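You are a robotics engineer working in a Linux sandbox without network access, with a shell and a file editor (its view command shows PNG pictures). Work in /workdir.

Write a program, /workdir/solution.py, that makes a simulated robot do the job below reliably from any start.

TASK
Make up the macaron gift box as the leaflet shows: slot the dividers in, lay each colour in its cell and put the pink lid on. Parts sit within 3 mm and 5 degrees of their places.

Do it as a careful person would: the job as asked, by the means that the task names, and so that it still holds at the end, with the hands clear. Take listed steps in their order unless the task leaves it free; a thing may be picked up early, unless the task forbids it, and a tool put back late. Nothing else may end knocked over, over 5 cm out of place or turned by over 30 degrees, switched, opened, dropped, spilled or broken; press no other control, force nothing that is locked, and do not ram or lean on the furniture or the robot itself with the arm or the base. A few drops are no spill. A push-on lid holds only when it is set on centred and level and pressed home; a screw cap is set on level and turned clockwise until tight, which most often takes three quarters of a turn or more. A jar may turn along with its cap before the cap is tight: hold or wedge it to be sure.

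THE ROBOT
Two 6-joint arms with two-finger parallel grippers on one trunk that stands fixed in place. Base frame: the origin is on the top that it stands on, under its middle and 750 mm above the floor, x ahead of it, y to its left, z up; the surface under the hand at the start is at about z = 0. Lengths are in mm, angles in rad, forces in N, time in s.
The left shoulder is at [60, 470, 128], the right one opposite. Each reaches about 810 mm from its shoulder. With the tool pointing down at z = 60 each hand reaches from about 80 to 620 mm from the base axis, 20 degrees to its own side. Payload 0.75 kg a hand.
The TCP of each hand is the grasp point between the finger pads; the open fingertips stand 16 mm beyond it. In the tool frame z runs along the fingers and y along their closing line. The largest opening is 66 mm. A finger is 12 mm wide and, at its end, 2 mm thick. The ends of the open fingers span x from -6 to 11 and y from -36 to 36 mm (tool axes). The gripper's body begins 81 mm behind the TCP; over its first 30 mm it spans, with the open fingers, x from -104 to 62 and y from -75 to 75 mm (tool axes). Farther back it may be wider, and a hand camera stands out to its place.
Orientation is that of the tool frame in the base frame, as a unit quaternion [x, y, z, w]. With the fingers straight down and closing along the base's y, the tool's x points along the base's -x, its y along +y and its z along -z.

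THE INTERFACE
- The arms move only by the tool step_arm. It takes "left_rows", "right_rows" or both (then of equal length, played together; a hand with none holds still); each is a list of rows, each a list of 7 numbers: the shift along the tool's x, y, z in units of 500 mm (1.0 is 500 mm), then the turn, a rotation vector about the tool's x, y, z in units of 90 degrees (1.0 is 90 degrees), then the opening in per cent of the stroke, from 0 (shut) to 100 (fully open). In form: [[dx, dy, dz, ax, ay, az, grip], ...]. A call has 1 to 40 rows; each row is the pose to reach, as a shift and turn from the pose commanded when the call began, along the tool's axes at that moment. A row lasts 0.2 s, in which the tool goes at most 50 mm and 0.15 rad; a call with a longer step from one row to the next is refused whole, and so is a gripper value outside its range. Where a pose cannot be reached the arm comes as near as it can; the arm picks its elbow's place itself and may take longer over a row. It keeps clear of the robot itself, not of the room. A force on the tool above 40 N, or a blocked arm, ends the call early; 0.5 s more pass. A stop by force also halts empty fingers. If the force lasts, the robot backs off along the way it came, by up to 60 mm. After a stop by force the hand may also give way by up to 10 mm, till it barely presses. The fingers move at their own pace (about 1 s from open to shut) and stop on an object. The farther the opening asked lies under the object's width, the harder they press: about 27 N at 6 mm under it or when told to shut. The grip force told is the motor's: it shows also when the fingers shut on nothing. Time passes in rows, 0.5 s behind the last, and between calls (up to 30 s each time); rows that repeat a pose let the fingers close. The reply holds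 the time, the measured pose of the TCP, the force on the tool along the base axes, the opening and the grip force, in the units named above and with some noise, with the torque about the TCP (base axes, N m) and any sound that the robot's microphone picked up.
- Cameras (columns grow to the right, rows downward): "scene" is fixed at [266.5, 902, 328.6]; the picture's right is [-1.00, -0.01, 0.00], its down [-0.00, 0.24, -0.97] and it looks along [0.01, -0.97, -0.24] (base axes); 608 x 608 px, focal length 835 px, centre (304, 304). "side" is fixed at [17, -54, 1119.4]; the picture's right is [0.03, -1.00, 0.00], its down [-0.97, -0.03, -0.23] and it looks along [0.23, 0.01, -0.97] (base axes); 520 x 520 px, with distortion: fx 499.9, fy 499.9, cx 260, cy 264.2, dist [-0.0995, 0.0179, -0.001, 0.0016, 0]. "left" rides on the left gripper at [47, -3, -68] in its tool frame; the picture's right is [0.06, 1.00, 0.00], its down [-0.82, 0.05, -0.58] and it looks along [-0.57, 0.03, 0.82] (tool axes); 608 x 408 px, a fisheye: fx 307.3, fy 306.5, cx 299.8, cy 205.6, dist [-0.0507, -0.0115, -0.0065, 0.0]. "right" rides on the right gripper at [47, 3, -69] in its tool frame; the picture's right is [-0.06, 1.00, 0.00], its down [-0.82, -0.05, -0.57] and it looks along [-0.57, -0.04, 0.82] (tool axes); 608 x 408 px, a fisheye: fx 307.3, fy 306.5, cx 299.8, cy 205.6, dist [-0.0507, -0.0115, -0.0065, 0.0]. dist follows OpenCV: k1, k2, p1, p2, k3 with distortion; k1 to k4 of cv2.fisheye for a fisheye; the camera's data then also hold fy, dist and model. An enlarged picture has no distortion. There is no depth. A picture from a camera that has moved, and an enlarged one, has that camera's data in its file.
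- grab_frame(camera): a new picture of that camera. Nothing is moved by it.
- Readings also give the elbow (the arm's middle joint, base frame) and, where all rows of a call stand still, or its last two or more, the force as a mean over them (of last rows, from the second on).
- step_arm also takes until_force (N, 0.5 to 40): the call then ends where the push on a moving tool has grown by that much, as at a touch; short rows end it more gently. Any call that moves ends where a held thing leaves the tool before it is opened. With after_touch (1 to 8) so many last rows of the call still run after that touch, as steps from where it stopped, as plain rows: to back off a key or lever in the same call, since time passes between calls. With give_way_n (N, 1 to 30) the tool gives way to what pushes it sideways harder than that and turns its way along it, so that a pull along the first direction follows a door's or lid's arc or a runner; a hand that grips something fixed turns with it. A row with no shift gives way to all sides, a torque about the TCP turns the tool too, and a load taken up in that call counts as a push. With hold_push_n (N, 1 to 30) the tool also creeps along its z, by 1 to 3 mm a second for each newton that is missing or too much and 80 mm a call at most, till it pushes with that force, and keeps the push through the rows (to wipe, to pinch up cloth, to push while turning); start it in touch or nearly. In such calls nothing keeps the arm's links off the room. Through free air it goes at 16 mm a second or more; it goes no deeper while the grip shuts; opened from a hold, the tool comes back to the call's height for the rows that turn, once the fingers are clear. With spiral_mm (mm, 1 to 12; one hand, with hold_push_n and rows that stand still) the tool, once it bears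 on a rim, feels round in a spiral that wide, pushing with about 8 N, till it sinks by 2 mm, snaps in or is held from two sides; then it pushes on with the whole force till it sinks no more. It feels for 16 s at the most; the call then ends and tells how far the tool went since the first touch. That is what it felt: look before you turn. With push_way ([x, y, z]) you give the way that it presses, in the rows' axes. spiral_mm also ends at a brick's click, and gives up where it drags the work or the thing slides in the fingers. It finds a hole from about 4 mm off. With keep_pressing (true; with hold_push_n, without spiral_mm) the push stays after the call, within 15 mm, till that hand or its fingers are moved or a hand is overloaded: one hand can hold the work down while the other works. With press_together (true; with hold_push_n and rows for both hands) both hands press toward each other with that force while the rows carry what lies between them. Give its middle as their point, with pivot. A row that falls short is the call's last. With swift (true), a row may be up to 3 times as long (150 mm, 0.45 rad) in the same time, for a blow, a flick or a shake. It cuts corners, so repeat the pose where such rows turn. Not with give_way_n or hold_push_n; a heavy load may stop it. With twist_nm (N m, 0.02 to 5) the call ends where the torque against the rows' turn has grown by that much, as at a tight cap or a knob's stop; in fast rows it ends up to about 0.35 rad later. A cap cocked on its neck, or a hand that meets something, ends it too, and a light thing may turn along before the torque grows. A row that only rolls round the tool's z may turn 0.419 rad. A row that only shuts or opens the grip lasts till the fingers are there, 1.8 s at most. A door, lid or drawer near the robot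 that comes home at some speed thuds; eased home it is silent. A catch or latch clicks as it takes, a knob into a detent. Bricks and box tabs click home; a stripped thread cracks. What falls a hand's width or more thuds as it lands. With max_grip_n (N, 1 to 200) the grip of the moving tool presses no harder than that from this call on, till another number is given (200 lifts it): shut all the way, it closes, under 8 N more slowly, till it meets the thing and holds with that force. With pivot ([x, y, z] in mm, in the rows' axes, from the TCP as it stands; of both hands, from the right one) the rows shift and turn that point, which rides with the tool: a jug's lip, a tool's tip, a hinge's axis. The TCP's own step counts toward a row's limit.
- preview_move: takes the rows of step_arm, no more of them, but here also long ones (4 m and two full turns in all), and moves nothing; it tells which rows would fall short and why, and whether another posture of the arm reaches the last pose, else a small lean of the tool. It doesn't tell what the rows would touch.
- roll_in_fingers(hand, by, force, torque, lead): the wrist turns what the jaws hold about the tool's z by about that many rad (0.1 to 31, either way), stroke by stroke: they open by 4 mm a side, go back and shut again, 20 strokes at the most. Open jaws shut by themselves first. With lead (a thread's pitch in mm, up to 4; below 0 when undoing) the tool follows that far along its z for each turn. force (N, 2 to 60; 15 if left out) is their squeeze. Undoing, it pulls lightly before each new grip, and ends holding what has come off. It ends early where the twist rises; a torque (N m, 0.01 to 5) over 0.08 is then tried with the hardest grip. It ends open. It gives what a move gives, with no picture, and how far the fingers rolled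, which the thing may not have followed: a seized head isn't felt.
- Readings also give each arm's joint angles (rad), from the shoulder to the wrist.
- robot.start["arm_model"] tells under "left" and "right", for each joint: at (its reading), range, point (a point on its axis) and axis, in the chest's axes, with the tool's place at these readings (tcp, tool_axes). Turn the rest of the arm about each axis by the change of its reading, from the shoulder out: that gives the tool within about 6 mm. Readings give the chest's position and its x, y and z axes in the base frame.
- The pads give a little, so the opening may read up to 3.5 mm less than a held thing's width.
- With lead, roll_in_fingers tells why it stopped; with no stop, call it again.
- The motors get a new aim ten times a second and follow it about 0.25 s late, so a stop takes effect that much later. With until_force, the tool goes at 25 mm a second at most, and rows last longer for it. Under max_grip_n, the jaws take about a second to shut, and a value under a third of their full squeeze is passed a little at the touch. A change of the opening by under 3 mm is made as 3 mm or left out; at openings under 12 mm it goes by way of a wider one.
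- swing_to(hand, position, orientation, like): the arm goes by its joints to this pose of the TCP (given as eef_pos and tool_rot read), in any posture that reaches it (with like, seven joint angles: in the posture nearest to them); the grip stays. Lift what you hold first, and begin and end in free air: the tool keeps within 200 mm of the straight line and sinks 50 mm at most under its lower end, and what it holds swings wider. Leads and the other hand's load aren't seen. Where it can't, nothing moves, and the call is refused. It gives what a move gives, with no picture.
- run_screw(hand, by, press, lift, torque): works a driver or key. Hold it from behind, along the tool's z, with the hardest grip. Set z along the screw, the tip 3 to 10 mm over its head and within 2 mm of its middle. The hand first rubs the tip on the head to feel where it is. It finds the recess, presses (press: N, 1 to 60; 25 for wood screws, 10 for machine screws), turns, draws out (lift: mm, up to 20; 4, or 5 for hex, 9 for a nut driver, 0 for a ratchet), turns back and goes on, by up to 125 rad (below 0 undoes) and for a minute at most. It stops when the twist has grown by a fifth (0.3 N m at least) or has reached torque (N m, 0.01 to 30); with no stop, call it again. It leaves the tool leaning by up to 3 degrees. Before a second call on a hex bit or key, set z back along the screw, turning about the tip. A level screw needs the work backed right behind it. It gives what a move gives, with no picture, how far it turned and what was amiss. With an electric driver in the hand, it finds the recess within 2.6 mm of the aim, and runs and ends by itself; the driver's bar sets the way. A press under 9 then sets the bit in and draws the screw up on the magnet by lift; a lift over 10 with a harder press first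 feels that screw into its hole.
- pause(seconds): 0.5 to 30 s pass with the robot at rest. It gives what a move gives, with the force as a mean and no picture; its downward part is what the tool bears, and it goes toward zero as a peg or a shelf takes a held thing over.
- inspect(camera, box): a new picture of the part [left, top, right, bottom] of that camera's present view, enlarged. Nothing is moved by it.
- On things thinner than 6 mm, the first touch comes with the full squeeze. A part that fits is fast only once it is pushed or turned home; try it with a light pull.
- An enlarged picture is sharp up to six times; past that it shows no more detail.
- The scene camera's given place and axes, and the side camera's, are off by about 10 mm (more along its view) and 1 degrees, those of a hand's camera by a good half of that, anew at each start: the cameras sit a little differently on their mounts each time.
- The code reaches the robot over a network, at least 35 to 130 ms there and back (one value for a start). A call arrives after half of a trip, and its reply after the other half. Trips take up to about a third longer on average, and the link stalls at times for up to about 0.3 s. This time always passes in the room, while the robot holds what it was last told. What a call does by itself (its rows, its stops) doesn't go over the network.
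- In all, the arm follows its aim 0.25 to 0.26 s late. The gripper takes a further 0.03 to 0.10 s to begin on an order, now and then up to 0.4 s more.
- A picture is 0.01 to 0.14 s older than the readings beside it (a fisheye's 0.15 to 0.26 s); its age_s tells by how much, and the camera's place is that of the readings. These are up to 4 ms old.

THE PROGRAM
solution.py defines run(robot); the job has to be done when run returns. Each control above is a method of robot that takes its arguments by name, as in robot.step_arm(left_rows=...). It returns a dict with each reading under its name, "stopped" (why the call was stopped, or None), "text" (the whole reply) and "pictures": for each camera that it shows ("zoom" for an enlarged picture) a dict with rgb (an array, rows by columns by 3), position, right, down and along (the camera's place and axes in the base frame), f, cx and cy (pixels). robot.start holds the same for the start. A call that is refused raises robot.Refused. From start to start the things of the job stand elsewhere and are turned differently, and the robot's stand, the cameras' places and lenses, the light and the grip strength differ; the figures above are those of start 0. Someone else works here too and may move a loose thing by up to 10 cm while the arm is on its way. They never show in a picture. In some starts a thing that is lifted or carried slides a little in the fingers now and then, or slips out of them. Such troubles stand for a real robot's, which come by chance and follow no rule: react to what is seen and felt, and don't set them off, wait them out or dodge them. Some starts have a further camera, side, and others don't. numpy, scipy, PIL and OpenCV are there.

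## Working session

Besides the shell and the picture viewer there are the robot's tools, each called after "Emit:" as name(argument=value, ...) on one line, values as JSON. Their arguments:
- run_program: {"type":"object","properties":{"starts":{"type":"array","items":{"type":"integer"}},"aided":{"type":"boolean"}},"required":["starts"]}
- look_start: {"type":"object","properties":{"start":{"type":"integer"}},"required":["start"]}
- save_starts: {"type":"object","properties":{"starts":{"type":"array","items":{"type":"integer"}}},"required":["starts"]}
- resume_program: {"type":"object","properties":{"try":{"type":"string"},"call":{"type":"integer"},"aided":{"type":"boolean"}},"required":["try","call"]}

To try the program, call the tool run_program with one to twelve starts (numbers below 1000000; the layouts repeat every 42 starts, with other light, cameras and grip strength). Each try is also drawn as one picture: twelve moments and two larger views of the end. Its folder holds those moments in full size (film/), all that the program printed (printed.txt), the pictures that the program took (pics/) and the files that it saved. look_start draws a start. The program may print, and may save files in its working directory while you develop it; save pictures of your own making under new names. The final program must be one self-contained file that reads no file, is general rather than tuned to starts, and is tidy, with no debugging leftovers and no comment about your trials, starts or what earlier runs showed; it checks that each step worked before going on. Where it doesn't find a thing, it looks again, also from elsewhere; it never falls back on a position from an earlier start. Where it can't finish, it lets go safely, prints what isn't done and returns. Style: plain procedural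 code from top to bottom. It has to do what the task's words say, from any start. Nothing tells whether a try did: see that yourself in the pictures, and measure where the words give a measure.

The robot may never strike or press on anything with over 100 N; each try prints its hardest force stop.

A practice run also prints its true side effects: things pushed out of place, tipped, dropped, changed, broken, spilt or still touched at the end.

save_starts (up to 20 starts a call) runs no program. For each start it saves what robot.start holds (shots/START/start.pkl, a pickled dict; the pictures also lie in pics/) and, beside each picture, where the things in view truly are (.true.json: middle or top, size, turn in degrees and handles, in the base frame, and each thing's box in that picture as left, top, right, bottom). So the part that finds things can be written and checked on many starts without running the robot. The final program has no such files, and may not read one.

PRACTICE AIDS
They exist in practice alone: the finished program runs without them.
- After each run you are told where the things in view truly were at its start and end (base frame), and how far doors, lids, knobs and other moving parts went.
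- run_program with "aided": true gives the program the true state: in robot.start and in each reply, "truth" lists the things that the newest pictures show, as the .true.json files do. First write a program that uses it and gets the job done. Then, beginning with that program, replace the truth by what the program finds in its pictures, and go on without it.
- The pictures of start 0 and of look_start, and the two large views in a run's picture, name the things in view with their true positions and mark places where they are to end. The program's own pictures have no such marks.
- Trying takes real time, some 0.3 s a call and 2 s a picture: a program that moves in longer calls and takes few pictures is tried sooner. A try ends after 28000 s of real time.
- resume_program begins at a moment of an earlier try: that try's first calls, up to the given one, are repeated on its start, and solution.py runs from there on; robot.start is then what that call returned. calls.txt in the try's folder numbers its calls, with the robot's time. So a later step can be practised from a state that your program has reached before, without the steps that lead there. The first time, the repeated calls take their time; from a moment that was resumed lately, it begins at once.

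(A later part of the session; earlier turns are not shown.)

View /workdir/runs/048_start90/film.png

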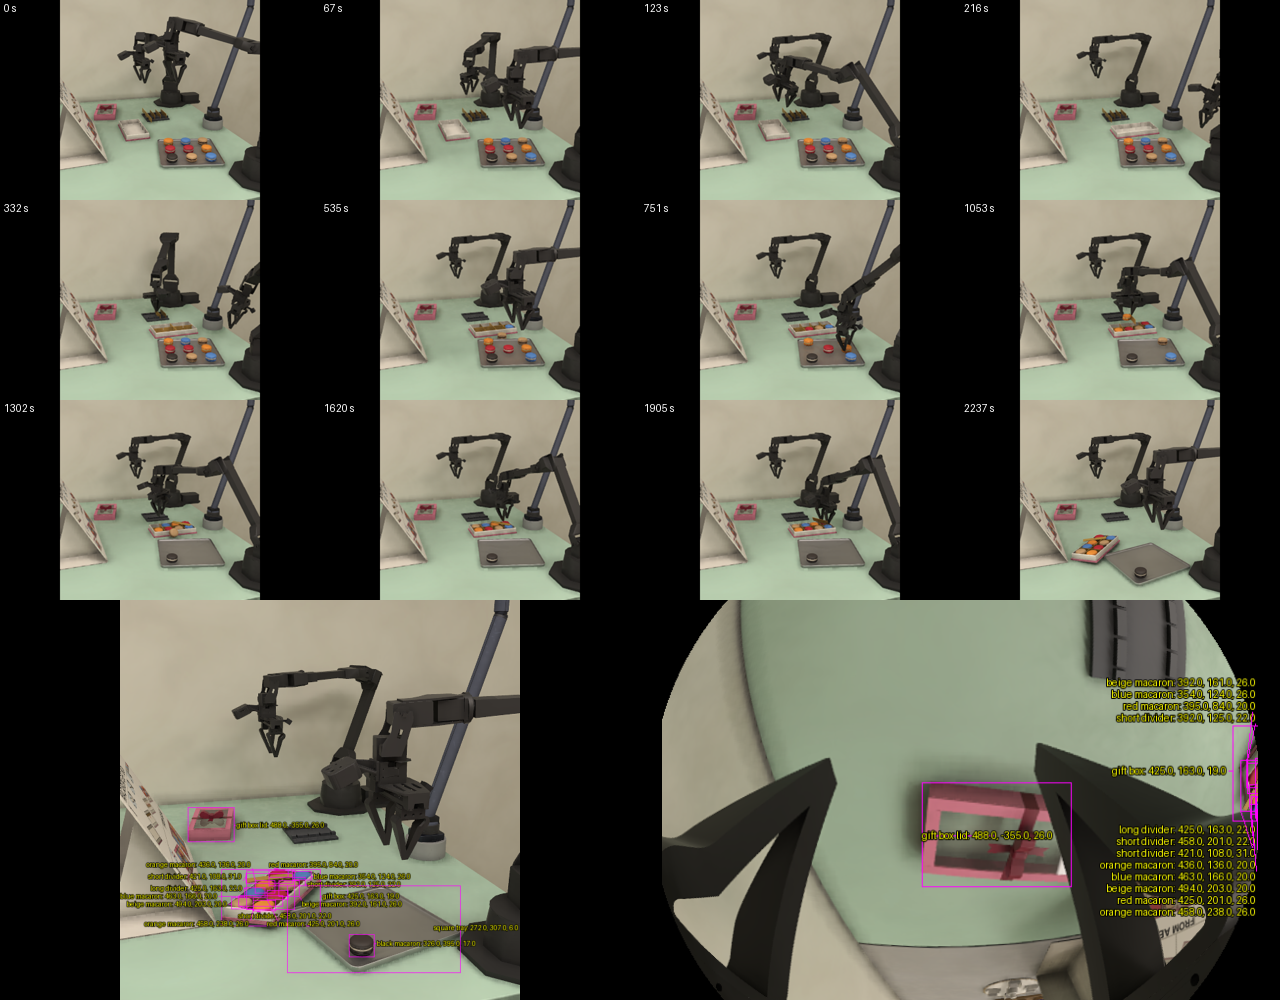

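```bash
cd /workdir && sed -n 195,228p runs/048_start90/notes.txt | cut -c1-220; echo ...; sed -n 335,405p runs/048_start90/notes.txt | cut -c1-220; ls runs/048_start90/pics | wc -l; cat dev/show.py | head -40
```

```text
[426] recognise red macaron 2 0.99 [233.07 234.82   3.54] [ 1.07 -1.18 -0.46]
[428] recognise red macaron 2 0.99 [232.77 234.55   4.11] [-0.3  -0.27  0.57]
[432] take red macaron 2 40.3 [-0.7   0.36  0.6 ]
[433] PRACTICE DROP red macaron 2
[434] cut short left the held thing left the tool 
[434] TROUBLE the red macaron 2 slipped out of the fingers 
[441] recognise red macaron 2 0.92 [201.97 139.82   4.47] [ 39.69  96.97 -41.68]
[447] fallen 3 red macaron 2 1.0 [203.19 139.88  16.82] [ 0.08 -0.27  0.96] -41.0
[453] plan [-0.27  0.92  0.28] [ 0.  0. -1.] 48.81070736394082 [-1] -1 [-12.01 139.44   3.87]
[456] refine left red macaron 2 0.98 [-0.75 -1.51  2.2   0.26 -1.37  0.03]
[458] refine left red macaron 2 1.0 [-0.53 -0.29  0.27  0.28  0.14  0.  ]
[462] take red macaron 2 42.2 [ 0.42 -0.38  1.03]
[463] cut short left stopped in row 9 (left hand): the held thing left the tool; the commanded pose is now the measured one 
[463] TROUBLE the red macaron 2 slipped out of the fingers 
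[470] recognise red macaron 2 1.0 [230.36 242.52   1.73] [ 30.58 105.1  -60.22]
[476] fallen 3 red macaron 2 1.01 [231.77 242.57  14.46] [ 0.01 -0.01  1.  ] -40.0
[476] lean red macaron 2 0.0 504.0
[479] recognise red macaron 2 1.0 [230.15 242.79   3.64] [-1.62  0.22  2.18]
[481] recognise red macaron 2 1.0 [229.81 242.41   4.03] [-0.35 -0.38  0.39]
[486] take red macaron 2 39.9 [1.06 0.84 0.76]
[491] refine left box 0.98 [ 0.06 -0.16  0.13 -0.   -0.14  0.01]
[491] refine left red macaron 2 0.91 [0.34 0.12 0.18 0.   0.   0.  ]
[492] carry [ 0.23  0.16  1.34 -0.31 -0.06 -0.05] 39.9
[495] refine left box 0.99 [ 0.03  0.08 -0.14  0.01  0.01 -0.07]
[495] refine left red macaron 2 0.77 [-0.1  -0.06  0.5   0.    0.   -0.  ]
[495] release [0.42 0.41 2.83]
[500] refine left box 0.99 [ 0.03  0.58 -0.28  0.09  0.03  0.16]
[500] refine left red macaron 2 0.92 [ 0.62  0.9   0.25 -0.   -0.    0.  ]
[500] lies (-75, -25) [1.08 0.2  0.25]
[500] lean orange macaron 2 0.0 514.0
[502] recognise orange macaron 2 0.97 [286.4  146.14   3.9 ] [ 2.4  -1.86 -0.1 ]
[504] recognise orange macaron 2 1.0 [286.14 146.09   4.35] [-0.26 -0.04  0.45]
[508] take orange macaron 2 39.9 [ 0.63 -0.12  0.11]
[509] PRACTICE DROP orange macaron 2
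...
[776] refine left red macaron 1 0.94 [-0.61  0.17  0.24 -0.    0.    0.  ]
[776] lies (25, 25) [1.05 1.04 0.5 ]
[776] lean orange macaron 1 0.0 506.0
[778] refine left box 0.99 [-0.16  0.66  0.04  0.07 -0.09 -0.22]
[778] refine left orange macaron 1 0.8 [-1.23  0.87  0.11  0.    0.    0.  ]
[778] lies (75, 25) [0.07 0.88 0.31]
[778] lean red macaron 2 0.0 502.0
[780] refine left box 0.96 [-0.11 -0.61  0.44  0.12 -0.17  0.16]
[780] refine left red macaron 2 0.85 [-0.25 -5.85  0.06 -0.   -0.    0.  ]
[780] lies (-75, -25) [-3.23 -3.76  0.31]
[783] refine left box 0.96 [ 0.16 -0.41  0.38 -0.02 -0.12  0.08]
[783] refine left red macaron 2 0.89 [-0.39  0.03  0.28  0.   -0.    0.  ]
[790] refine left box 0.96 [-0.04 -0.36 -0.24  0.03  0.02 -0.12]
[790] refine left red macaron 2 0.86 [-0.07 -0.27  0.06 -0.   -0.   -0.  ]
[803] refine left box 0.96 [ 0.04  0.41  0.06  0.1  -0.01  0.09]
[803] refine left red macaron 2 0.95 [-3.54 -4.06  0.19  0.   -0.    0.  ]
[803] lies (-75, -25) [-3.54 -4.06  0.19]
[806] refine left box 0.97 [-0.11 -0.27 -0.06 -0.06 -0.03  0.03]
[806] refine left red macaron 2 0.94 [-0.3   0.32  0.37  0.   -0.    0.  ]
[813] refine left box 0.96 [ 0.32 -0.1   0.05 -0.01  0.05 -0.09]
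[813] refine left red macaron 2 0.83 [-0.3   0.01  0.17  0.   -0.    0.  ]
[826] refine left box 0.95 [-0.15  0.19  0.15  0.07 -0.02  0.13]
[826] refine left red macaron 2 0.86 [-3.4  -4.03  0.12  0.   -0.   -0.  ]
[826] lies (-75, -25) [-3.4  -4.03  0.12]
[829] refine left box 0.96 [ 0.08 -0.18 -0.09  0.05 -0.08 -0.05]
[829] refine left red macaron 2 0.9 [-0.53  0.31  0.36 -0.   -0.    0.  ]
[836] refine left box 0.96 [ 0.02 -0.18 -0.11  0.03  0.06 -0.03]
[836] refine left red macaron 2 0.76 [ 0.   -0.02  0.09  0.   -0.    0.  ]
[851] refine left box 0.95 [ 0.18 -0.1   0.31  0.09  0.01  0.03]
[851] refine left red macaron 2 0.75 [-3.61 -4.05  0.15  0.   -0.    0.  ]
[851] lies (-75, -25) [-3.61 -4.05  0.15]
[855] refine left box 0.94 [-0.17 -0.11 -0.17 -0.    0.14  0.04]
[855] refine left red macaron 2 0.89 [-0.2   0.3   0.19  0.   -0.    0.  ]
[862] refine left box 0.9 [ 0.03 -0.41 -0.17  0.01 -0.05  0.08]
[862] refine left red macaron 2 0.72 [-0.11  0.18  0.19  0.   -0.   -0.  ]
[874] TROUBLE the red macaron 2 is not in the middle of its cell 
[881] recognise red macaron 2 0.75 [136.54 -32.51   4.8 ] [-3.39 -4.26 -0.83]
[887] fallen 3 red macaron 2 0.82 [139.5  -30.67  16.  ] [-0.02  0.25  0.97] 1.0
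[893] plan [ 0.64  0.75 -0.18] [ 0. -0.  5.] 48.19666077224548 [151] 128 [-75.78 -24.12   1.79]
[895] refine left red macaron 2 0.89 [-2.42 -2.22  1.78  0.53 -0.3   0.08]
[897] refine left red macaron 2 0.7 [ 0.12 -0.1  -0.28 -0.24 -0.37 -0.09]
[898] TROUBLE the fingers did not get down to the red macaron 2 
[906] recognise red macaron 2 0.73 [136.35 -33.12   4.41] [-0.57 -3.09  0.07]
[912] fallen 3 red macaron 2 0.81 [139.36 -30.37  18.73] [ 0.14 -0.51  0.85] 47.0
[918] plan [ 0.98 -0.06 -0.2 ] [0. 0. 5.] 48.394812327520626 [91] 85 [-69.17 -30.91   6.52]
[920] refine left red macaron 2 0.78 [-4.19  0.07 -1.37  0.92 -0.12 -0.12]
[922] refine left red macaron 2 0.78 [ 0.53 -0.93  0.26 -1.74 -0.6   0.01]
[923] TROUBLE the fingers did not get down to the red macaron 2 
[931] recognise red macaron 2 0.8 [136.38 -32.63   5.42] [-7.48  4.64 -1.23]
[937] fallen 3 red macaron 2 0.75 [136.95 -31.59  20.96] [-0.19 -0.79  0.58] -4.0
[943] plan [-0.25  0.61  0.75] [0. 0. 5.] 46.04746765196217 [146] 135 [-80.26 -38.74  12.02]
[945] refine left red macaron 2 0.47 [-0.3  -0.3  -0.64  1.76 -0.94 -0.01]
[947] refine left red macaron 2 0.42 [ 0.79  2.01 -1.71  0.59 -1.29 -0.  ]
[956] take red macaron 2 37.0 [-1.58  1.03  4.15]
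[957] TROUBLE the red macaron 2 slipped out of the fingers 
[964] recognise red macaron 2 0.68 [137.28 -33.91   3.71] [  2.78   9.41 -52.25]
[964] fallen 1 red macaron 2 0.75 [135.51 -31.29  27.06] [0.06 0.99 0.15] 137.0
[970] fallen 3 red macaron 2 0.81 [139.48 -31.91  18.92] [ 0.06 -0.55  0.83] 49.0
[976] plan [0.63 0.67 0.39] [ 0.  0. -1.] 48.49685649636348 [155] 112 [-69.28 -32.63   6.18]
[978] refine left red macaron 2 0.81 [-1.45  0.74  0.59 -0.63 -0.91  0.04]
[980] refine left red macaron 2 0.66 [ 0.61 -0.14 -0.6  -0.53 -0.8  -0.  ]
[989] take red macaron 2 44.6 [-0.33 -0.49  0.59]
[990] tip over red macaron 2 [391.44  91.59  36.69] [-0.03  0.02 -1.  ] 20 50
[1000] recognise red macaron 2 0.71 [388.77  93.77   3.  ] [-8.42  2.83 -7.95]
[1006] fallen 3 red macaron 2 0.79 [418.51 207.07  29.94] [0.02 0.32 0.95] -2.0
[1012] plan [-1.    0.06  0.  ] [ 0.  0. -1.] 46.32588474512352 [-1] -1 [198.64 220.64  19.  ]
[1014] refine left red macaron 2 0.96 [ 2.25 -0.43 -2.36 -0.02  0.11 -0.01]
[1016] refine left red macaron 2 0.96 [-0.72 -0.75 -0.05 -1.    0.39  0.  ]
[1017] TROUBLE the fingers did not get down to the red macaron 2 
[1041] recognise red macaron 2 0.84 [386.81  91.36   3.47] [ -33.65 -119.48  -11.53]
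[1047] fallen 3 red macaron 2 0.73 [388.05  93.81  19.87] [-0.04 -0.38  0.92] 4.0
670
#!/usr/bin/env python3
# show.py run [from to] [cols size]: contact sheet of the fits of a run
import sys; sys.path.insert(0,'/workdir/dev'); from lib import *
def log(run): return pickle.load(open(sorted(glob.glob(f'/workdir/runs/*{run}/log.pkl'))[-1],'rb'))
def pic(L,i):
    for j in range(i,0,-1):
        r=L['calls'][j-1][2]
        if r.get('pictures'): return list(r['pictures'].values())[0]
def sheet_fits(L,a,b,cols=4,size=480,only=None):
    ims=[]; F={}
    for f in L['fits']:
        if a<=f[0]<=b and (not only or only in f[1]): F[(f[0],f[1],len(F))]=f
    done={k[0] for k in F}
    for i in range(max(a,1),min(b,len(L['calls']))+1):
        r=L['calls'][i-1][2]
        if r.get('pictures') and i not in done and not only: F[(i,'',0)]=None
    for k in sorted(F,key=lambda k:(k[0],k[2])):
        f=F[k]; p=pic(L,k[0])
        im=draw(p,*f[1:]) if f else p['rgb'][...,::-1].copy(); cv2.putText(im,str(k[0]),(4,36),0,.6,(0,255,255),2); ims.append(im)
    print(len(ims),'panels'); sheet(ims[:cols*6],cols,size=size)
if __name__=='__main__':
    A=sys.argv; sheet_fits(log(A[1]),int(A[2]),int(A[3]),*(int(v) for v in A[4:6]),*A[6:7])
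```

```bash
cd /workdir && python3 dev/show.py 048_start90 778 830 3 500 "red macaron 2"; grep -n "def sheet" -A12 dev/lib.py
```

```text
8 panels
18:def sheet(ims,cols,out='/workdir/tmp/a.png',size=None):
19-    if size: ims=[cv2.resize(i,None,fx=size/i.shape[1],fy=size/i.shape[1],interpolation=cv2.INTER_AREA) for i in ims]
20-    rows=[]
21-    for a in range(0,len(ims),cols):
22-        r=ims[a:a+cols]; h=max(i.shape[0] for i in r); rows.append(np.hstack([cv2.copyMakeBorder(i,0,h-i.shape[0],0,0,0) for i in r]))
23-    w=max(r.shape[1] for r in rows); cv2.imwrite(out,np.vstack([cv2.copyMakeBorder(r,0,0,0,w-r.shape[1],0) for r in rows]))
```

View /workdir/tmp/a.png

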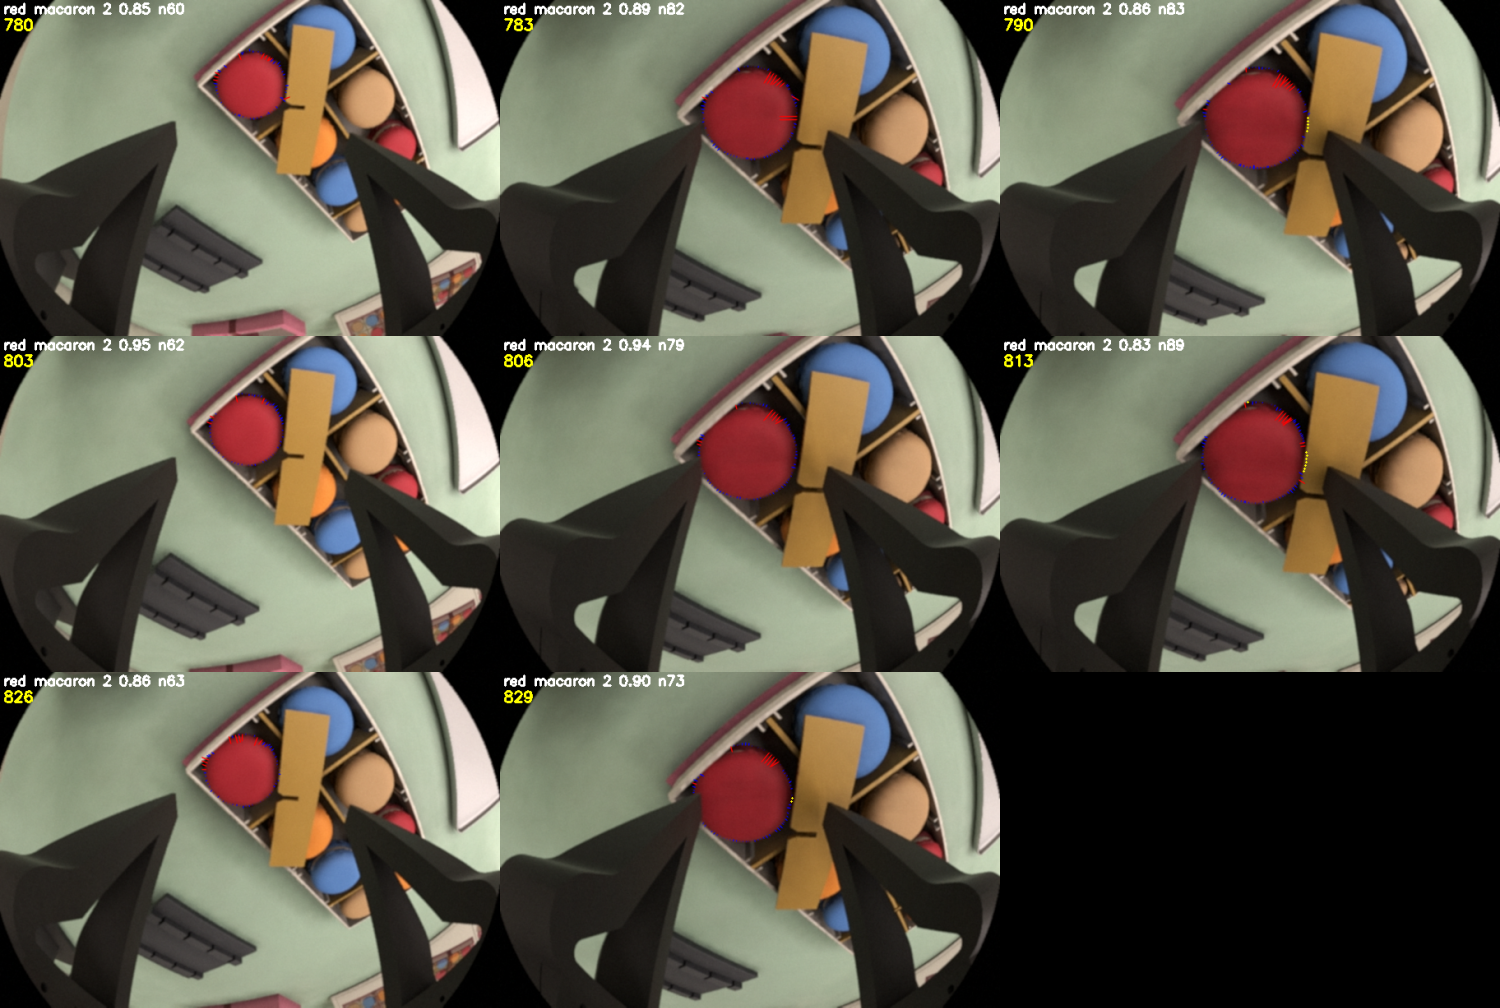

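```bash
cd /workdir && sed -n 228,268p runs/048_start90/notes.txt | cut -c1-220; python3 dev/show.py 048_start90 512 585 4 380 
```

```text
[509] PRACTICE DROP orange macaron 2
[510] cut short left the held thing left the tool 
[510] TROUBLE the orange macaron 2 slipped out of the fingers 
[517] recognise orange macaron 2 0.75 [235.07 -24.51   5.74] [ 43.11  -7.07 -39.46]
[523] fallen 3 orange macaron 2 0.9 [234.3  -25.53  21.52] [-0.   -0.46  0.89] -2.0
[529] plan [ 1.   -0.01  0.  ] [0. 0. 5.] 46.39833085252255 [110] 110 [ 20.26 -28.82   8.28]
[531] refine left orange macaron 2 0.84 [ 0.17  0.2  -1.86  1.6   0.16 -0.01]
[533] refine left orange macaron 2 0.86 [ 0.52  0.55 -1.67 -0.8  -1.48 -0.02]
[537] take orange macaron 2 41.2 [-0.44  0.15  0.74]
[538] tip over orange macaron 2 [389.38  87.13  41.41] [ 0.02  0.02 -1.  ] 25 50
[548] recognise orange macaron 2 0.88 [392.    85.79   0.38] [ 1.3   2.97 -9.92]
[554] fallen 3 orange macaron 2 0.87 [392.8   85.18  13.55] [ 0.03 -0.03  1.  ] 0.0
[554] lean orange macaron 2 0.0 514.0
[557] recognise orange macaron 2 0.97 [391.67  85.25  -0.15] [-1.14  0.07 -0.7 ]
[559] recognise orange macaron 2 0.91 [392.13  84.72   0.55] [ 0.47 -0.53  0.71]
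[560] TROUBLE the fingers did not get down to the orange macaron 2 
[568] recognise orange macaron 2 0.88 [393.52  84.94  -0.48] [ 1.38  0.22 -1.03]
[574] fallen 3 orange macaron 2 0.88 [392.77  85.46  15.65] [ 0.07 -0.21  0.98] 136.0
[574] lean orange macaron 2 0.0 513.0
[576] recognise orange macaron 2 0.93 [393.01  84.55   0.87] [ 0.24 -0.91 -1.78]
[578] recognise orange macaron 2 1.0 [392.7   84.62   0.46] [-0.31  0.07 -0.4 ]
[582] take orange macaron 2 41.2 [ 0.35 -0.83  0.45]
[587] refine left box 0.99 [-0.46 -0.07 -0.04  0.01  0.06 -0.15]
[587] refine left orange macaron 2 0.99 [ 0.51  1.13 -0.64 -0.    0.   -0.  ]
[588] carry [ 2.19  0.73  7.04 -0.32 -0.81  0.15] 41.6
[594] refine left box 0.95 [ 0.01 -0.76 -0.11  0.12  0.01 -0.03]
[594] refine left orange macaron 2 0.51 [ 0.8  -0.67  3.94  0.   -0.   -0.  ]
[594] release [0.17 0.01 6.21]
[601] refine left box 0.96 [ 0.02  0.25  0.08  0.02  0.08 -0.03]
[601] refine left orange macaron 2 0.61 [-0.02 -0.91  2.02  0.   -0.    0.  ]
[601] release [-0.6  -1.14  5.03]
[608] refine left box 0.98 [ 0.03 -0.4  -0.15 -0.   -0.02 -0.01]
[608] refine left orange macaron 2 0.6 [-0.13 -0.42  0.1   0.   -0.    0.  ]
[608] release [-0.68 -1.19  4.52]
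[613] refine left box 0.96 [-0.34  0.03  0.5   0.09 -0.03  0.39]
[613] refine left orange macaron 2 0.38 [ 0.69 -0.28  0.07  0.   -0.   -0.  ]
[613] lies (-25, -25) [ 0.29 -0.69  0.07]
[613] lean blue macaron 2 0.0 530.0
[615] recognise blue macaron 2 1.0 [179.74 323.42   4.44] [-0.26 -0.58  0.44]
[617] recognise blue macaron 2 1.0 [179.31 323.16   4.41] [-0.43 -0.26 -0.03]
[622] take blue macaron 2 39.3 [-0.58  0.48 -0.83]
260 panels
```

View /workdir/tmp/a.png

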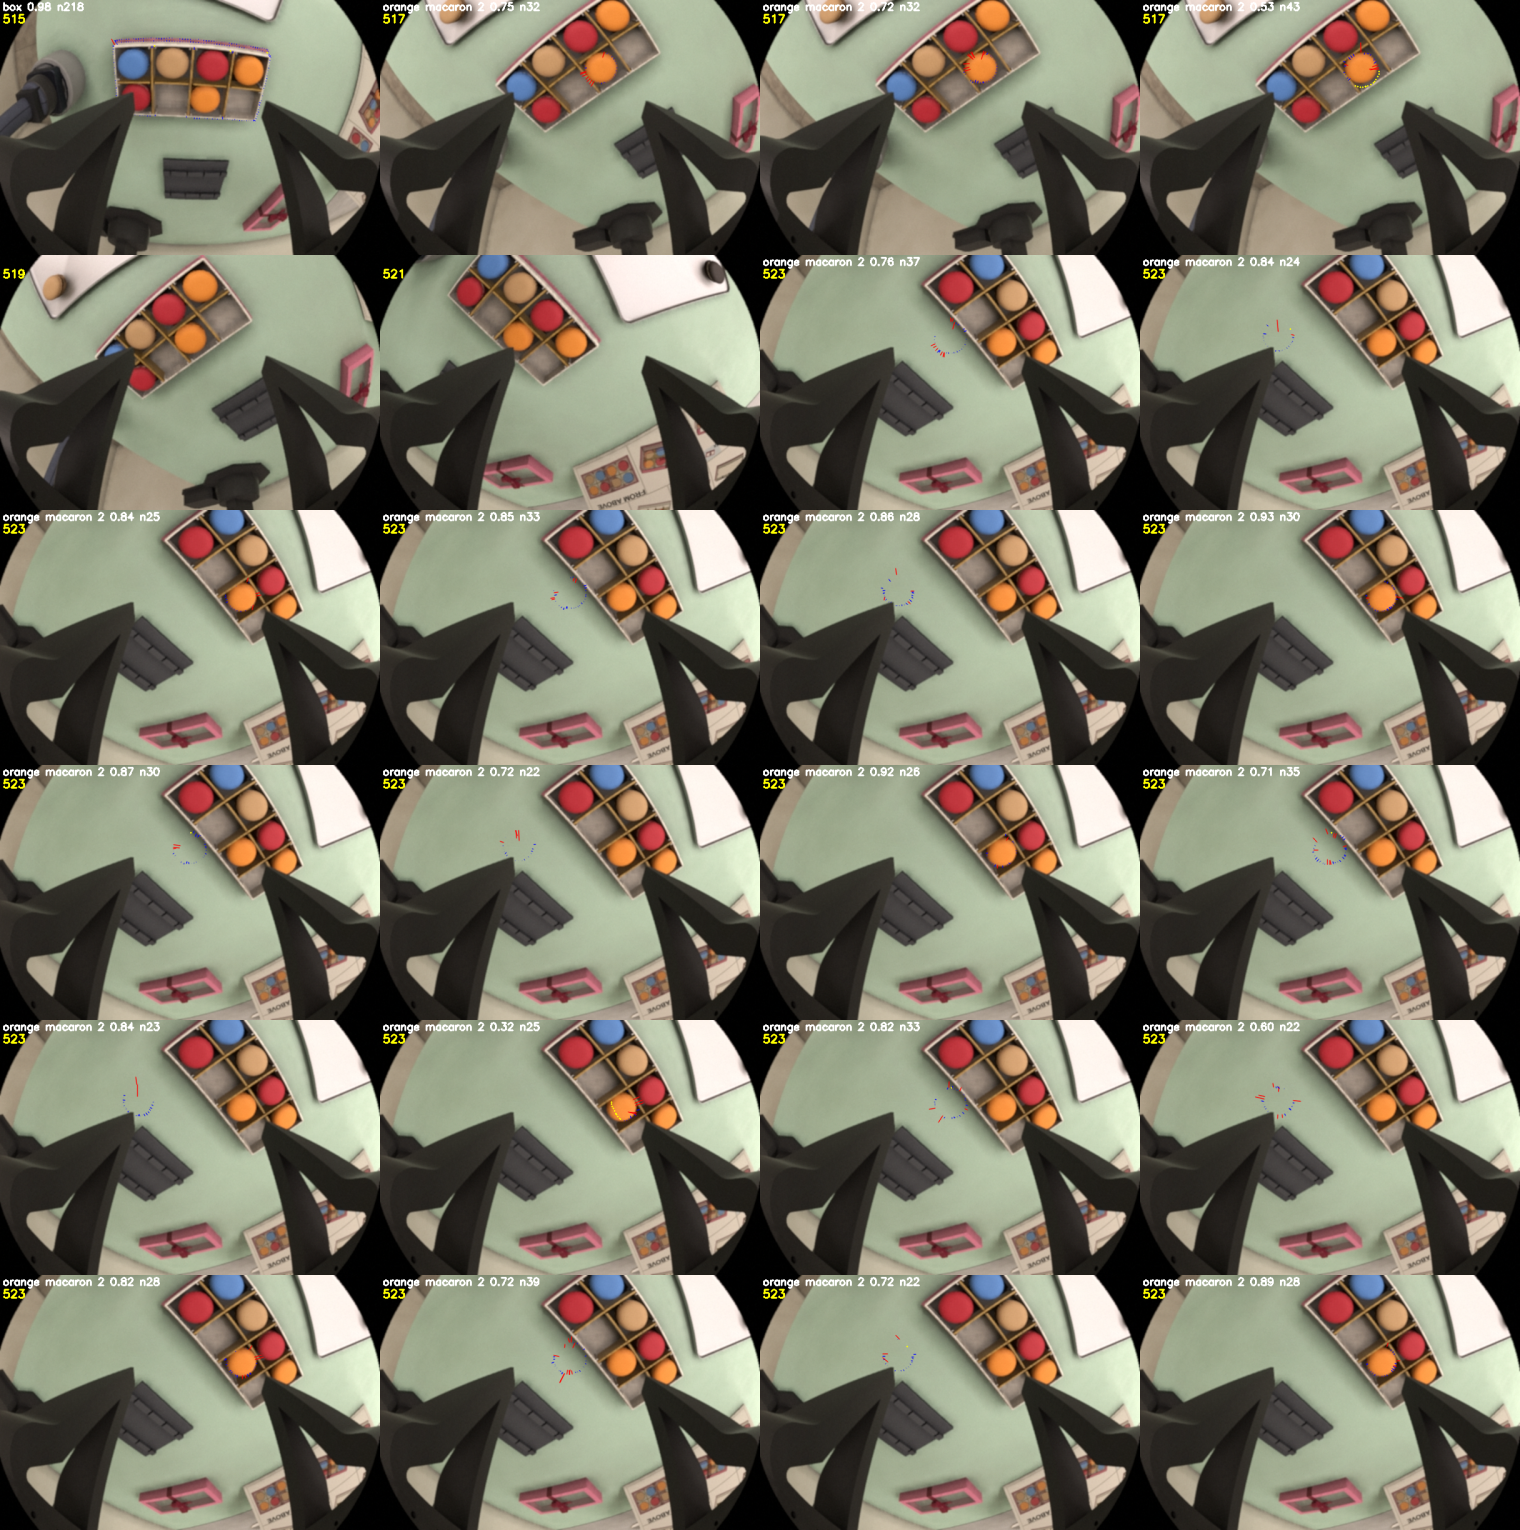

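```bash
cd /workdir && cat src/e_finding.py
```

```text
# ---------------------------------------------------------------- finding things

UNSEEN = frame((0, 0, -1000))
RESTING = (10, 10, 2, 0.01, 0.01, 0.08)
UNSURE = (25, 25, 25, 0.08, 0.08, 0.15)
ASKEW = (15, 15, 15, 0.15, 0.15, 0.15)
LEVEL = (0.001, 0.001, 0.001)
GRID = np.stack(np.meshgrid(np.arange(-100, 780, 4), np.arange(-700, 700, 4), indexing='ij'), -1)


def as_view(hand, picture):
    """A picture with its camera's true pose, and with its colours as shares of the table's."""
    arm = arms[hand]
    return dict(picture, hand=hand, angles=arm['angles'], pose=things[hand]['pose'] @ arm['mount'],
                image=picture['rgb'] / arm['white'])


def take_view(robot, hand):
    return as_view(hand, robot.grab_frame(camera=hand)['pictures'][hand])


def enlarged_view(robot, hand, point, radius):
    """An enlarged picture of the room round a point."""
    lens = robot.start['pictures'][hand]
    seen = apply(inverse(things[hand]['pose'] @ arms[hand]['mount']), point)
    half = min(200, radius * lens['f'] / np.linalg.norm(seen))
    middle = np.clip(project(lens, seen)[0], half, np.array(lens['rgb'].shape[1::-1]) - half)
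    part = [int(value) for value in np.r_[middle - half, middle + half]]
    return as_view(hand, robot.inspect(camera=hand, box=part)['pictures']['zoom'])


def find_mount(hand, view):
    """Finds how a camera truly sits on its hand from where it sees the fingertips."""
    tool, best = things[hand]['pose'], (None, 0)
    for shift in ((0, 0), (8, 0), (-8, 0), (0, 8), (0, -8), (8, 8), (-8, -8), (8, -8), (-8, 8)):
        if best[1] < 0.8:
            best = best_fit(best, fit(view, hand, (8, 8, 8, 0.015, 0.015, 0.015), tool @ frame(shift + (0,))))
    if best[1] > 0.6:
        arms[hand]['mount'] = inverse(best[0]) @ view['pose']
    return best[1] > 0.6


def viewpoint(hand, point, heading=None, distance=190, lean=0):
    """A tool pose from which the camera sees a point just short of the fingertips.

    The tool leans outward by the given angle, or by the nearest one at which the arm gets there.
    """
    outward = bearing(hand, point)
    heading = outward if heading is None else heading
    for back in range(0, 300, 50):
        for angle in sorted(np.arange(-0.5, 1, 0.1), key=lambda angle: abs(angle - lean)):
            aim = upright(point, outward) @ frame(turn=(0, -angle, 0)) @ upright((0, 0, 0), heading - outward)
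            target = aim @ frame((22 - 0.36 * distance, 0, distance), (0, np.pi, 0))
            target[:3, 3] -= back * upright((0, 0, 0), outward)[:3, 0]
            angles = posture(hand, target)
            if angles is not None and not elbow_jut(hand, angles) and trunk_room(target) > 35:
                return target
    return things[hand]['pose']


def sweep(robot, hand, outward=0.45, stops=(180, 330, 480, 610)):
    """Pictures along the table, on a line so far from its middle toward the hand's shoulder."""
    views = []
    for ahead in stops:
        travel(robot, hand, viewpoint(hand, (ahead, outward * shoulder(hand)[1], 0), 0, 300))
        views.append(take_view(robot, hand))
    return views


def from_above(view, height, masks):
    """The colours that a picture shows at the points of the grid, and how steeply it sees them.

    The steepness is 0 where a point is not seen, or is hidden by the robot or by one of the masking things.
    """
    hand = view['hand']
    camera = true_tool(hand, view['angles'])[0] @ arms[hand]['mount']
    points = np.c_[GRID.reshape(-1, 2), np.full(GRID.size // 2, height)]
    steep = (camera[2, 3] - height) / np.linalg.norm(points - camera[:3, 3], axis=1)
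    seen = apply(inverse(camera), points)
    pixels = project(view, seen)
    clear = in_picture(view, pixels) & (steep > 0.5)
    for foot in map(shoulder, HANDS):
        clear &= np.linalg.norm((points - foot)[:, :2], axis=1) > 100
    to_camera = inverse(things[hand]['pose'] @ arms[hand]['mount'])
    scene = [(things[name]['shape'], to_camera @ things[name]['pose']) for name in family(hand)]
    scene += [(things[name]['shape'], inverse(camera) @ things[name]['pose']) for name in ('trunk', *masks)]
    clear[clear] = cast(scene, seen[clear] / np.linalg.norm(seen[clear], axis=1)[:, None])[2] < 0
    colours = cv2.remap(cv2.GaussianBlur(view['image'], (0, 0), 1), pixels.reshape(GRID.shape).astype(np.float32),
                        None, cv2.INTER_LINEAR)
    return colours, (steep * clear).reshape(GRID.shape[:2])


def mosaic(views, height, masks=()):
    """The table from above, each spot from the picture that sees it most steeply, and which spots are seen."""
    colours, steep = map(np.array, zip(*(from_above(view, height, masks) for view in views)))
    return np.take_along_axis(colours, steep.argmax(0)[None, ..., None], 0)[0], steep.max(0) > 0


def find_wall(views):
    """Notes where the table ends on the right, which is where the wall stands."""
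    colours, seen = mosaic(views, 0)
    table = ((likeness(colours, TABLE) > 0.5) & seen)[(GRID[:, 0, 0] > 200) & (GRID[:, 0, 0] < 640)].mean(0)
    across = GRID[0, :, 1]
    room['wall'] = across[(across < room['wall']) & (table < 0.25)].max(initial=-660)
    NOTE('wall', room['wall'])  #dev


def rectangle(half, heading, hole=(-1, -1)):
    """A filter that takes the mean over a turned rectangle of the grid, less a hole in it."""
    span = np.arange(-36, 37) * 4
    x, y = np.meshgrid(span, span, indexing='ij')
    along = np.abs(x * np.cos(heading) + y * np.sin(heading))
    across = np.abs(y * np.cos(heading) - x * np.sin(heading))
    inside = (along <= half[0]) & (across <= half[1]) & ((along > hole[0]) | (across > hole[1]))
    return (inside / inside.sum()).astype(np.float32)


def peaks(scores, least, apart):
    """The grid indices of the highest scores that lie some mm apart, best first."""
    scores, found = scores.copy(), []
    while scores.max() > least and len(found) < 6:
        found.append(np.unravel_index(scores.argmax(), scores.shape))
        scores[np.linalg.norm(GRID - GRID[found[-1]], axis=2) < apart] = -np.inf
    return found


def candidates(views, name):
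    """The likeliest poses of a thing in some pictures, by its colours and outline from above."""
    if 'macaron' in name:
        colours, seen = mosaic(views, 19)
        like = (likeness(colours, things[name]['shape']['materials'][0]) * seen).astype(np.float32)
        disc = cv2.filter2D(like, -1, rectangle((13, 13), 0))
        scores = disc - cv2.filter2D(like, -1, rectangle((34, 34), 0, (26, 26)))
        scores[(np.linalg.norm(GRID - shoulder('left')[:2], axis=2) > 630) | (GRID[..., 1] > 535)] = 0
        for twin in twins(name):
            scores[np.linalg.norm(GRID - things[twin]['pose'][:2, 3], axis=2) < 28] = 0
        return [frame((*GRID[peak], FLOOR)) for peak in peaks(scores, 0.4, 34)[:3]]
    if 'divider' in name:
        half, hole = (half_length(name), 10), (-1, -1)
        colours, seen = mosaic(views, 14, [other for other in SEATS if other != name])
        like = likeness(colours, GOLD)
        ground = 1 - like
    else:
        half, hole, materials, height = {'box': ((102, 52), (-1, -1), (CARD, GOLD, BLUE, BEIGE, RED, ORANGE), 13),
                                         'lid': ((106, 56), (88, 38), (PINK, WINE), 22),
                                         'rack': ((65, 62), (-1, -1), (SLATE, GOLD), 8)}[name]
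        colours, seen = mosaic(views, height)
        like = np.max([likeness(colours, material) for material in materials], 0)
        ground = likeness(colours, TABLE)
    like, ground = np.where(seen, like, 0.25), np.where(seen, ground, 0.5)
    headings = np.arange(0, np.pi, np.pi / 36)
    scores = np.array([cv2.filter2D(like, -1, rectangle(half, heading, hole))
                       * cv2.filter2D(ground, -1, rectangle(np.add(half, 24), heading, np.add(half, 8)))
                       for heading in headings])
    return [upright((*GRID[peak], 0), headings[scores[:, peak[0], peak[1]].argmax()])
            for peak in peaks(scores.max(0), 0.15, 80)[:3]]


def nearest_turn(pose, old, turns):
    """The pose of a thing that looks the same so many times a turn, turned to lie nearest to its old one."""
    step = 2 * np.pi / turns
    return pose @ upright((0, 0, 0), step * np.round(wrap(heading_of(old) - heading_of(pose)) / step))


def search(view, name, slack, any_way_round):
    """Looks for a thing anywhere near the middle of a picture. Returns its pose and the share of its edges."""
    old, best = things[name]['pose'], (None, 0)
    for start in candidates([view], name)[:2]:
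        start = nearest_turn(start, old, 4 if name == 'rack' else 2)
        for turn in range(4 if any_way_round else 1):
            best = best_fit(best, fit(view, name, slack, start @ upright((0, 0, 0), turn * np.pi / 2)))
        if best[1] > 0.75:
            break
    return best


def look(robot, hand, name, slack=RESTING):
    """Takes a picture and notes where a thing stands in it. Returns whether it was found."""
    view, thing = take_view(robot, hand), things[name]
    if 'macaron' in name:
        return recognise_macaron(view, name)
    if 'divider' in name:
        return recognise_fallen([view], name)
    expected = thing['pose'] if slack is ASKEW else upright(thing['pose'][:3, 3] * (1, 1, 0), heading_of(thing['pose']))
    pose, share = fit(view, name, slack, expected)
    any_way_round = name == 'rack' and slack is UNSURE
    if share < 0.7 or any_way_round:
        wider = np.maximum(slack, (15, 15, 0, 0, 0, 0.1))
        pose, share = best_fit((pose, share), search(view, name, wider, any_way_round))
    if share < 0.5:
        return False
    if slack is RESTING and np.linalg.norm(pose[:2, 3] - expected[:2, 3]) > 8:
        thing['touches'] += 1
        NOTE('MOVED', name, (pose - expected)[:3, 3], round(share, 2))  #dev
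    place(name, pose)
    sightings.append(dict(hand=hand, angles=view['angles'], spot=(name, thing['touches']),
                          seen=inverse(view['pose']) @ pose))
    return True


def recognise_macaron(view, name):
    """Notes where a macaron is in a picture: as expected, elsewhere, on top of other things, or not lying flat."""
    old = things[name]['pose']
    pose, share = fit(view, name, (8, 8, 2) + LEVEL, upright(old[:3, 3], heading_of(old)))
    for spot in candidates([view], name)[:2] if share < 0.7 else ():
        for height in (0, 12, 24):
            start = upright(raised(spot, height)[:3, 3], heading_of(old))
            pose, share = best_fit((pose, share), fit(view, name, (8, 8, 3) + LEVEL, start))
    NOTE('recognise', name, round(share, 2), pose[:3, 3], (pose - old)[:3, 3])  #dev
    if share < 0.7 and recognise_fallen([view], name, max(0.55, share + 0.2)):
        return True
    if share > 0.45:
        place(name, pose)
    return share > 0.45


def rate_pose(views, name, pose):
    """Fits a fallen thing to some pictures in turn. Returns its pose, and a score that slightly prefers it upright."""
    slacks = ((10, 10, 10, 0.3, 0.2, 0.2), (4, 4, 4, 0.1, 0.04, 0.04), (2, 2, 2, 0.05, 0.02, 0.02))
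    shares, centre = [], things[name]['shape']['centre']
    for view, slack in zip(views, slacks):
        place(view['hand'], view['pose'] @ inverse(arms[view['hand']]['mount']))
        pose, share = fit(view, name, slack, pose)
        shares.append(share)
    sunk = max(0, -outline(name, pose)[:, 2].min())
    mistaken = any(np.linalg.norm(middle_of(twin) - apply(pose, centre)) < 12 for twin in twins(name))
    DBG(pose, shares)  #dev
    return raised(pose, sunk), 0 if mistaken else np.mean(shares) + 0.01 * pose[2, 2] - 0.03 * max(0, sunk - 3)


def recognise_fallen(views, name, least=0.55):
    """Notes how a fallen thing lies in some pictures: flat, leaning or on its edge, on the table or on other things."""
    camera, centre = views[0]['pose'][:3, 3], frame(things[name]['shape']['centre'])

    def rolled(pose, angle):
        return pose @ centre @ frame(turn=(angle, 0, 0)) @ inverse(centre)

    starts = [things[name]['pose']]
    if name in SEATS:
        starts.append(things['box']['pose'] @ SEATS[name])
        heights, turns, rolls = (8, 28), (0,), (0, 0.8, -0.8, 1.57, -1.57, 2.4, -2.4)
    else:
        heights, turns, rolls = (22, 36), np.arange(4) * np.pi / 4, (0.6, -0.6, 1.57)
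    for spot, height, turn, roll in product(candidates(views[:1], name)[:2], heights, turns, rolls):
        point = camera + (raised(spot, 14)[:3, 3] - camera) * (camera[2] - height) / (camera[2] - 14)
        starts.append(rolled(upright(point, heading_of(spot) + turn) @ inverse(centre), roll))
    best = best_fit(*(rate_pose(views, name, start) for start in starts))
    pose, score = best_fit(best, rate_pose(views, name, rolled(best[0], np.pi if name in SEATS else 0)))
    if score > least:
        place(name, pose)
    NOTE('fallen', len(views), name, round(score, 2), apply(pose, centre[:3, 3]), pose[2, :3], np.degrees(heading_of(pose)).round())  #dev
    return score > least


def refine(view, name, slack, least=0.55):
    """Corrects a thing's pose from a picture that should show it. Returns whether it is about there."""
    pose, share = fit(view, name, slack)
    for shift in np.r_[np.diag(slack), -np.diag(slack)] if share <= least else ():
        other = fit(view, name, slack, things[name]['pose'] @ frame(shift[:3], shift[3:]))
        if other[1] > max(share, 0.55):
            pose, share = other
    NOTE('refine', view['hand'], name, round(share, 2), twist(inverse(things[name]['pose']) @ pose) * (1, 1, 1, 57.3, 57.3, 57.3))  #dev
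    if share > least:
        place(name, pose)
    return share > least


def calibrate():
    """Finds the errors of the arms under which the sightings agree and show the things flat on the table."""
    spread = np.tile(np.r_[0.02, 0.02, 0.02, 0.05, 0.05, 0.05, [0.015] * 4, 1, 1, 1, [0.005] * 3], len(HANDS))
    spots = {sighting['spot'] for sighting in sightings}
    groups = [[sighting['spot'] == spot for sighting in sightings] for spot in spots]

    def misfits(shares):
        errors = dict(zip(HANDS, np.split(shares * spread, len(HANDS))))
        poses = np.array([true_tool(sighting['hand'], sighting['angles'], errors[sighting['hand']])[0]
                          @ arms[sighting['hand']]['mount'] @ sighting['seen'] for sighting in sightings])
        parts = [shares, poses[:, 2, 3], 200 * poses[:, 2, :2].ravel()]
        for group in groups:
            headings = np.arctan2(poses[group, 1, 0], poses[group, 0, 0])
            flat = np.c_[poses[group, :2, 3], 150 * wrap(2 * (headings - headings[0]))]
            parts.append((flat - flat.mean(0)).ravel())
        return np.concatenate(parts)

    result = least_squares(misfits, np.concatenate([arms[hand]['errors'] for hand in HANDS]) / spread,
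                           loss='soft_l1', f_scale=2, max_nfev=15)
    for hand, errors in zip(HANDS, np.split(result.x * spread, len(HANDS))):
        arms[hand]['errors'] = errors
        note_hand(hand)
    for sighting in sightings:
        name, touches = sighting['spot']
        if touches == things[name]['touches']:
            place(name, true_tool(sighting['hand'], sighting['angles'])[0] @ arms[sighting['hand']]['mount']
                  @ sighting['seen'])
    NOTE('calibrated', len(sightings), np.sqrt(np.mean(result.fun[32:] ** 2)).round(2), np.abs(result.fun[32:]).max().round(1))  #dev


def is_unseen(name):
    return things[name]['pose'][2, 3] < -100


def hover(robot, hand, name, turn, aside=0):
    """Brings a camera over a thing: across it, then turned by an angle, then moved to the side."""
    point = middle_of(name) * (1, 1, 0)
    outward = bearing(hand, point)
    heading = outward + wrap(2 * (heading_of(things[name]['pose']) + turn - outward) + np.pi) / 2
    travel(robot, hand, viewpoint(hand, apply(upright(point, heading), (0, aside, 0)), heading))


def study(robot, hand, name):
    """Looks at a fallen thing from above and from two sides. Returns whether that tells how it lies."""
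    views = []
    for turn, aside in ((0, 0), (np.pi / 2, 70), (np.pi / 2, -70)):
        hover(robot, hand, name, turn, aside)
        views.append(take_view(robot, hand))
    return recognise_fallen(views, name)


def find(robot, hand, name, slack=RESTING, views=None):
    """Looks at a thing from above. If it isn't there, looks over the table for it and tries again."""
    park(robot, other_hand(hand))
    last = things[name]['pose']
    spots = candidates(views, name) if views else [] if is_unseen(name) else [last]
    for turn in (0, 0.8):
        for pose in spots:
            place(name, nearest_turn(pose, things[name]['pose'], 2))
            hover(robot, hand, name, turn)
            if look(robot, hand, name, slack):
                return
        if not turn:
            views = sweep(robot, hand, 0.45, (40, 180, 330, 480, 610)) + sweep(robot, hand, 0, (400, 200))
            spots = candidates(views, name)
    place(name, last)
    raise RuntimeError(f'the {name} is not to be seen')


def survey(robot, hand, names):
    """Finds the named things, and looks at them from several sides to calibrate the arm.

    Returns the pictures of the hand's side of the table.
    """
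    park(robot, other_hand(hand))
    views = sweep(robot, hand)
    arms[hand]['white'] = table_colour(views)
    for view in views:
        view['image'] = view['rgb'] / arms[hand]['white']
    require(find_mount(hand, views[-1]), f'the {hand} fingers are not to be seen')
    for name in names:
        find(robot, hand, name, UNSURE, views if is_unseen(name) else None)
        calibrate()
        for turn, distance, lean in ((1.4, 150, 0), (-1.4, 160, 0.1), (0, 150, 0.4))[:3 if name == 'box' else 1]:
            point = things[name]['pose'][:3, 3]
            travel(robot, hand, viewpoint(hand, point, bearing(hand, point) + turn, distance, lean))
            look(robot, hand, name, UNSURE)
        calibrate()
    return views
```

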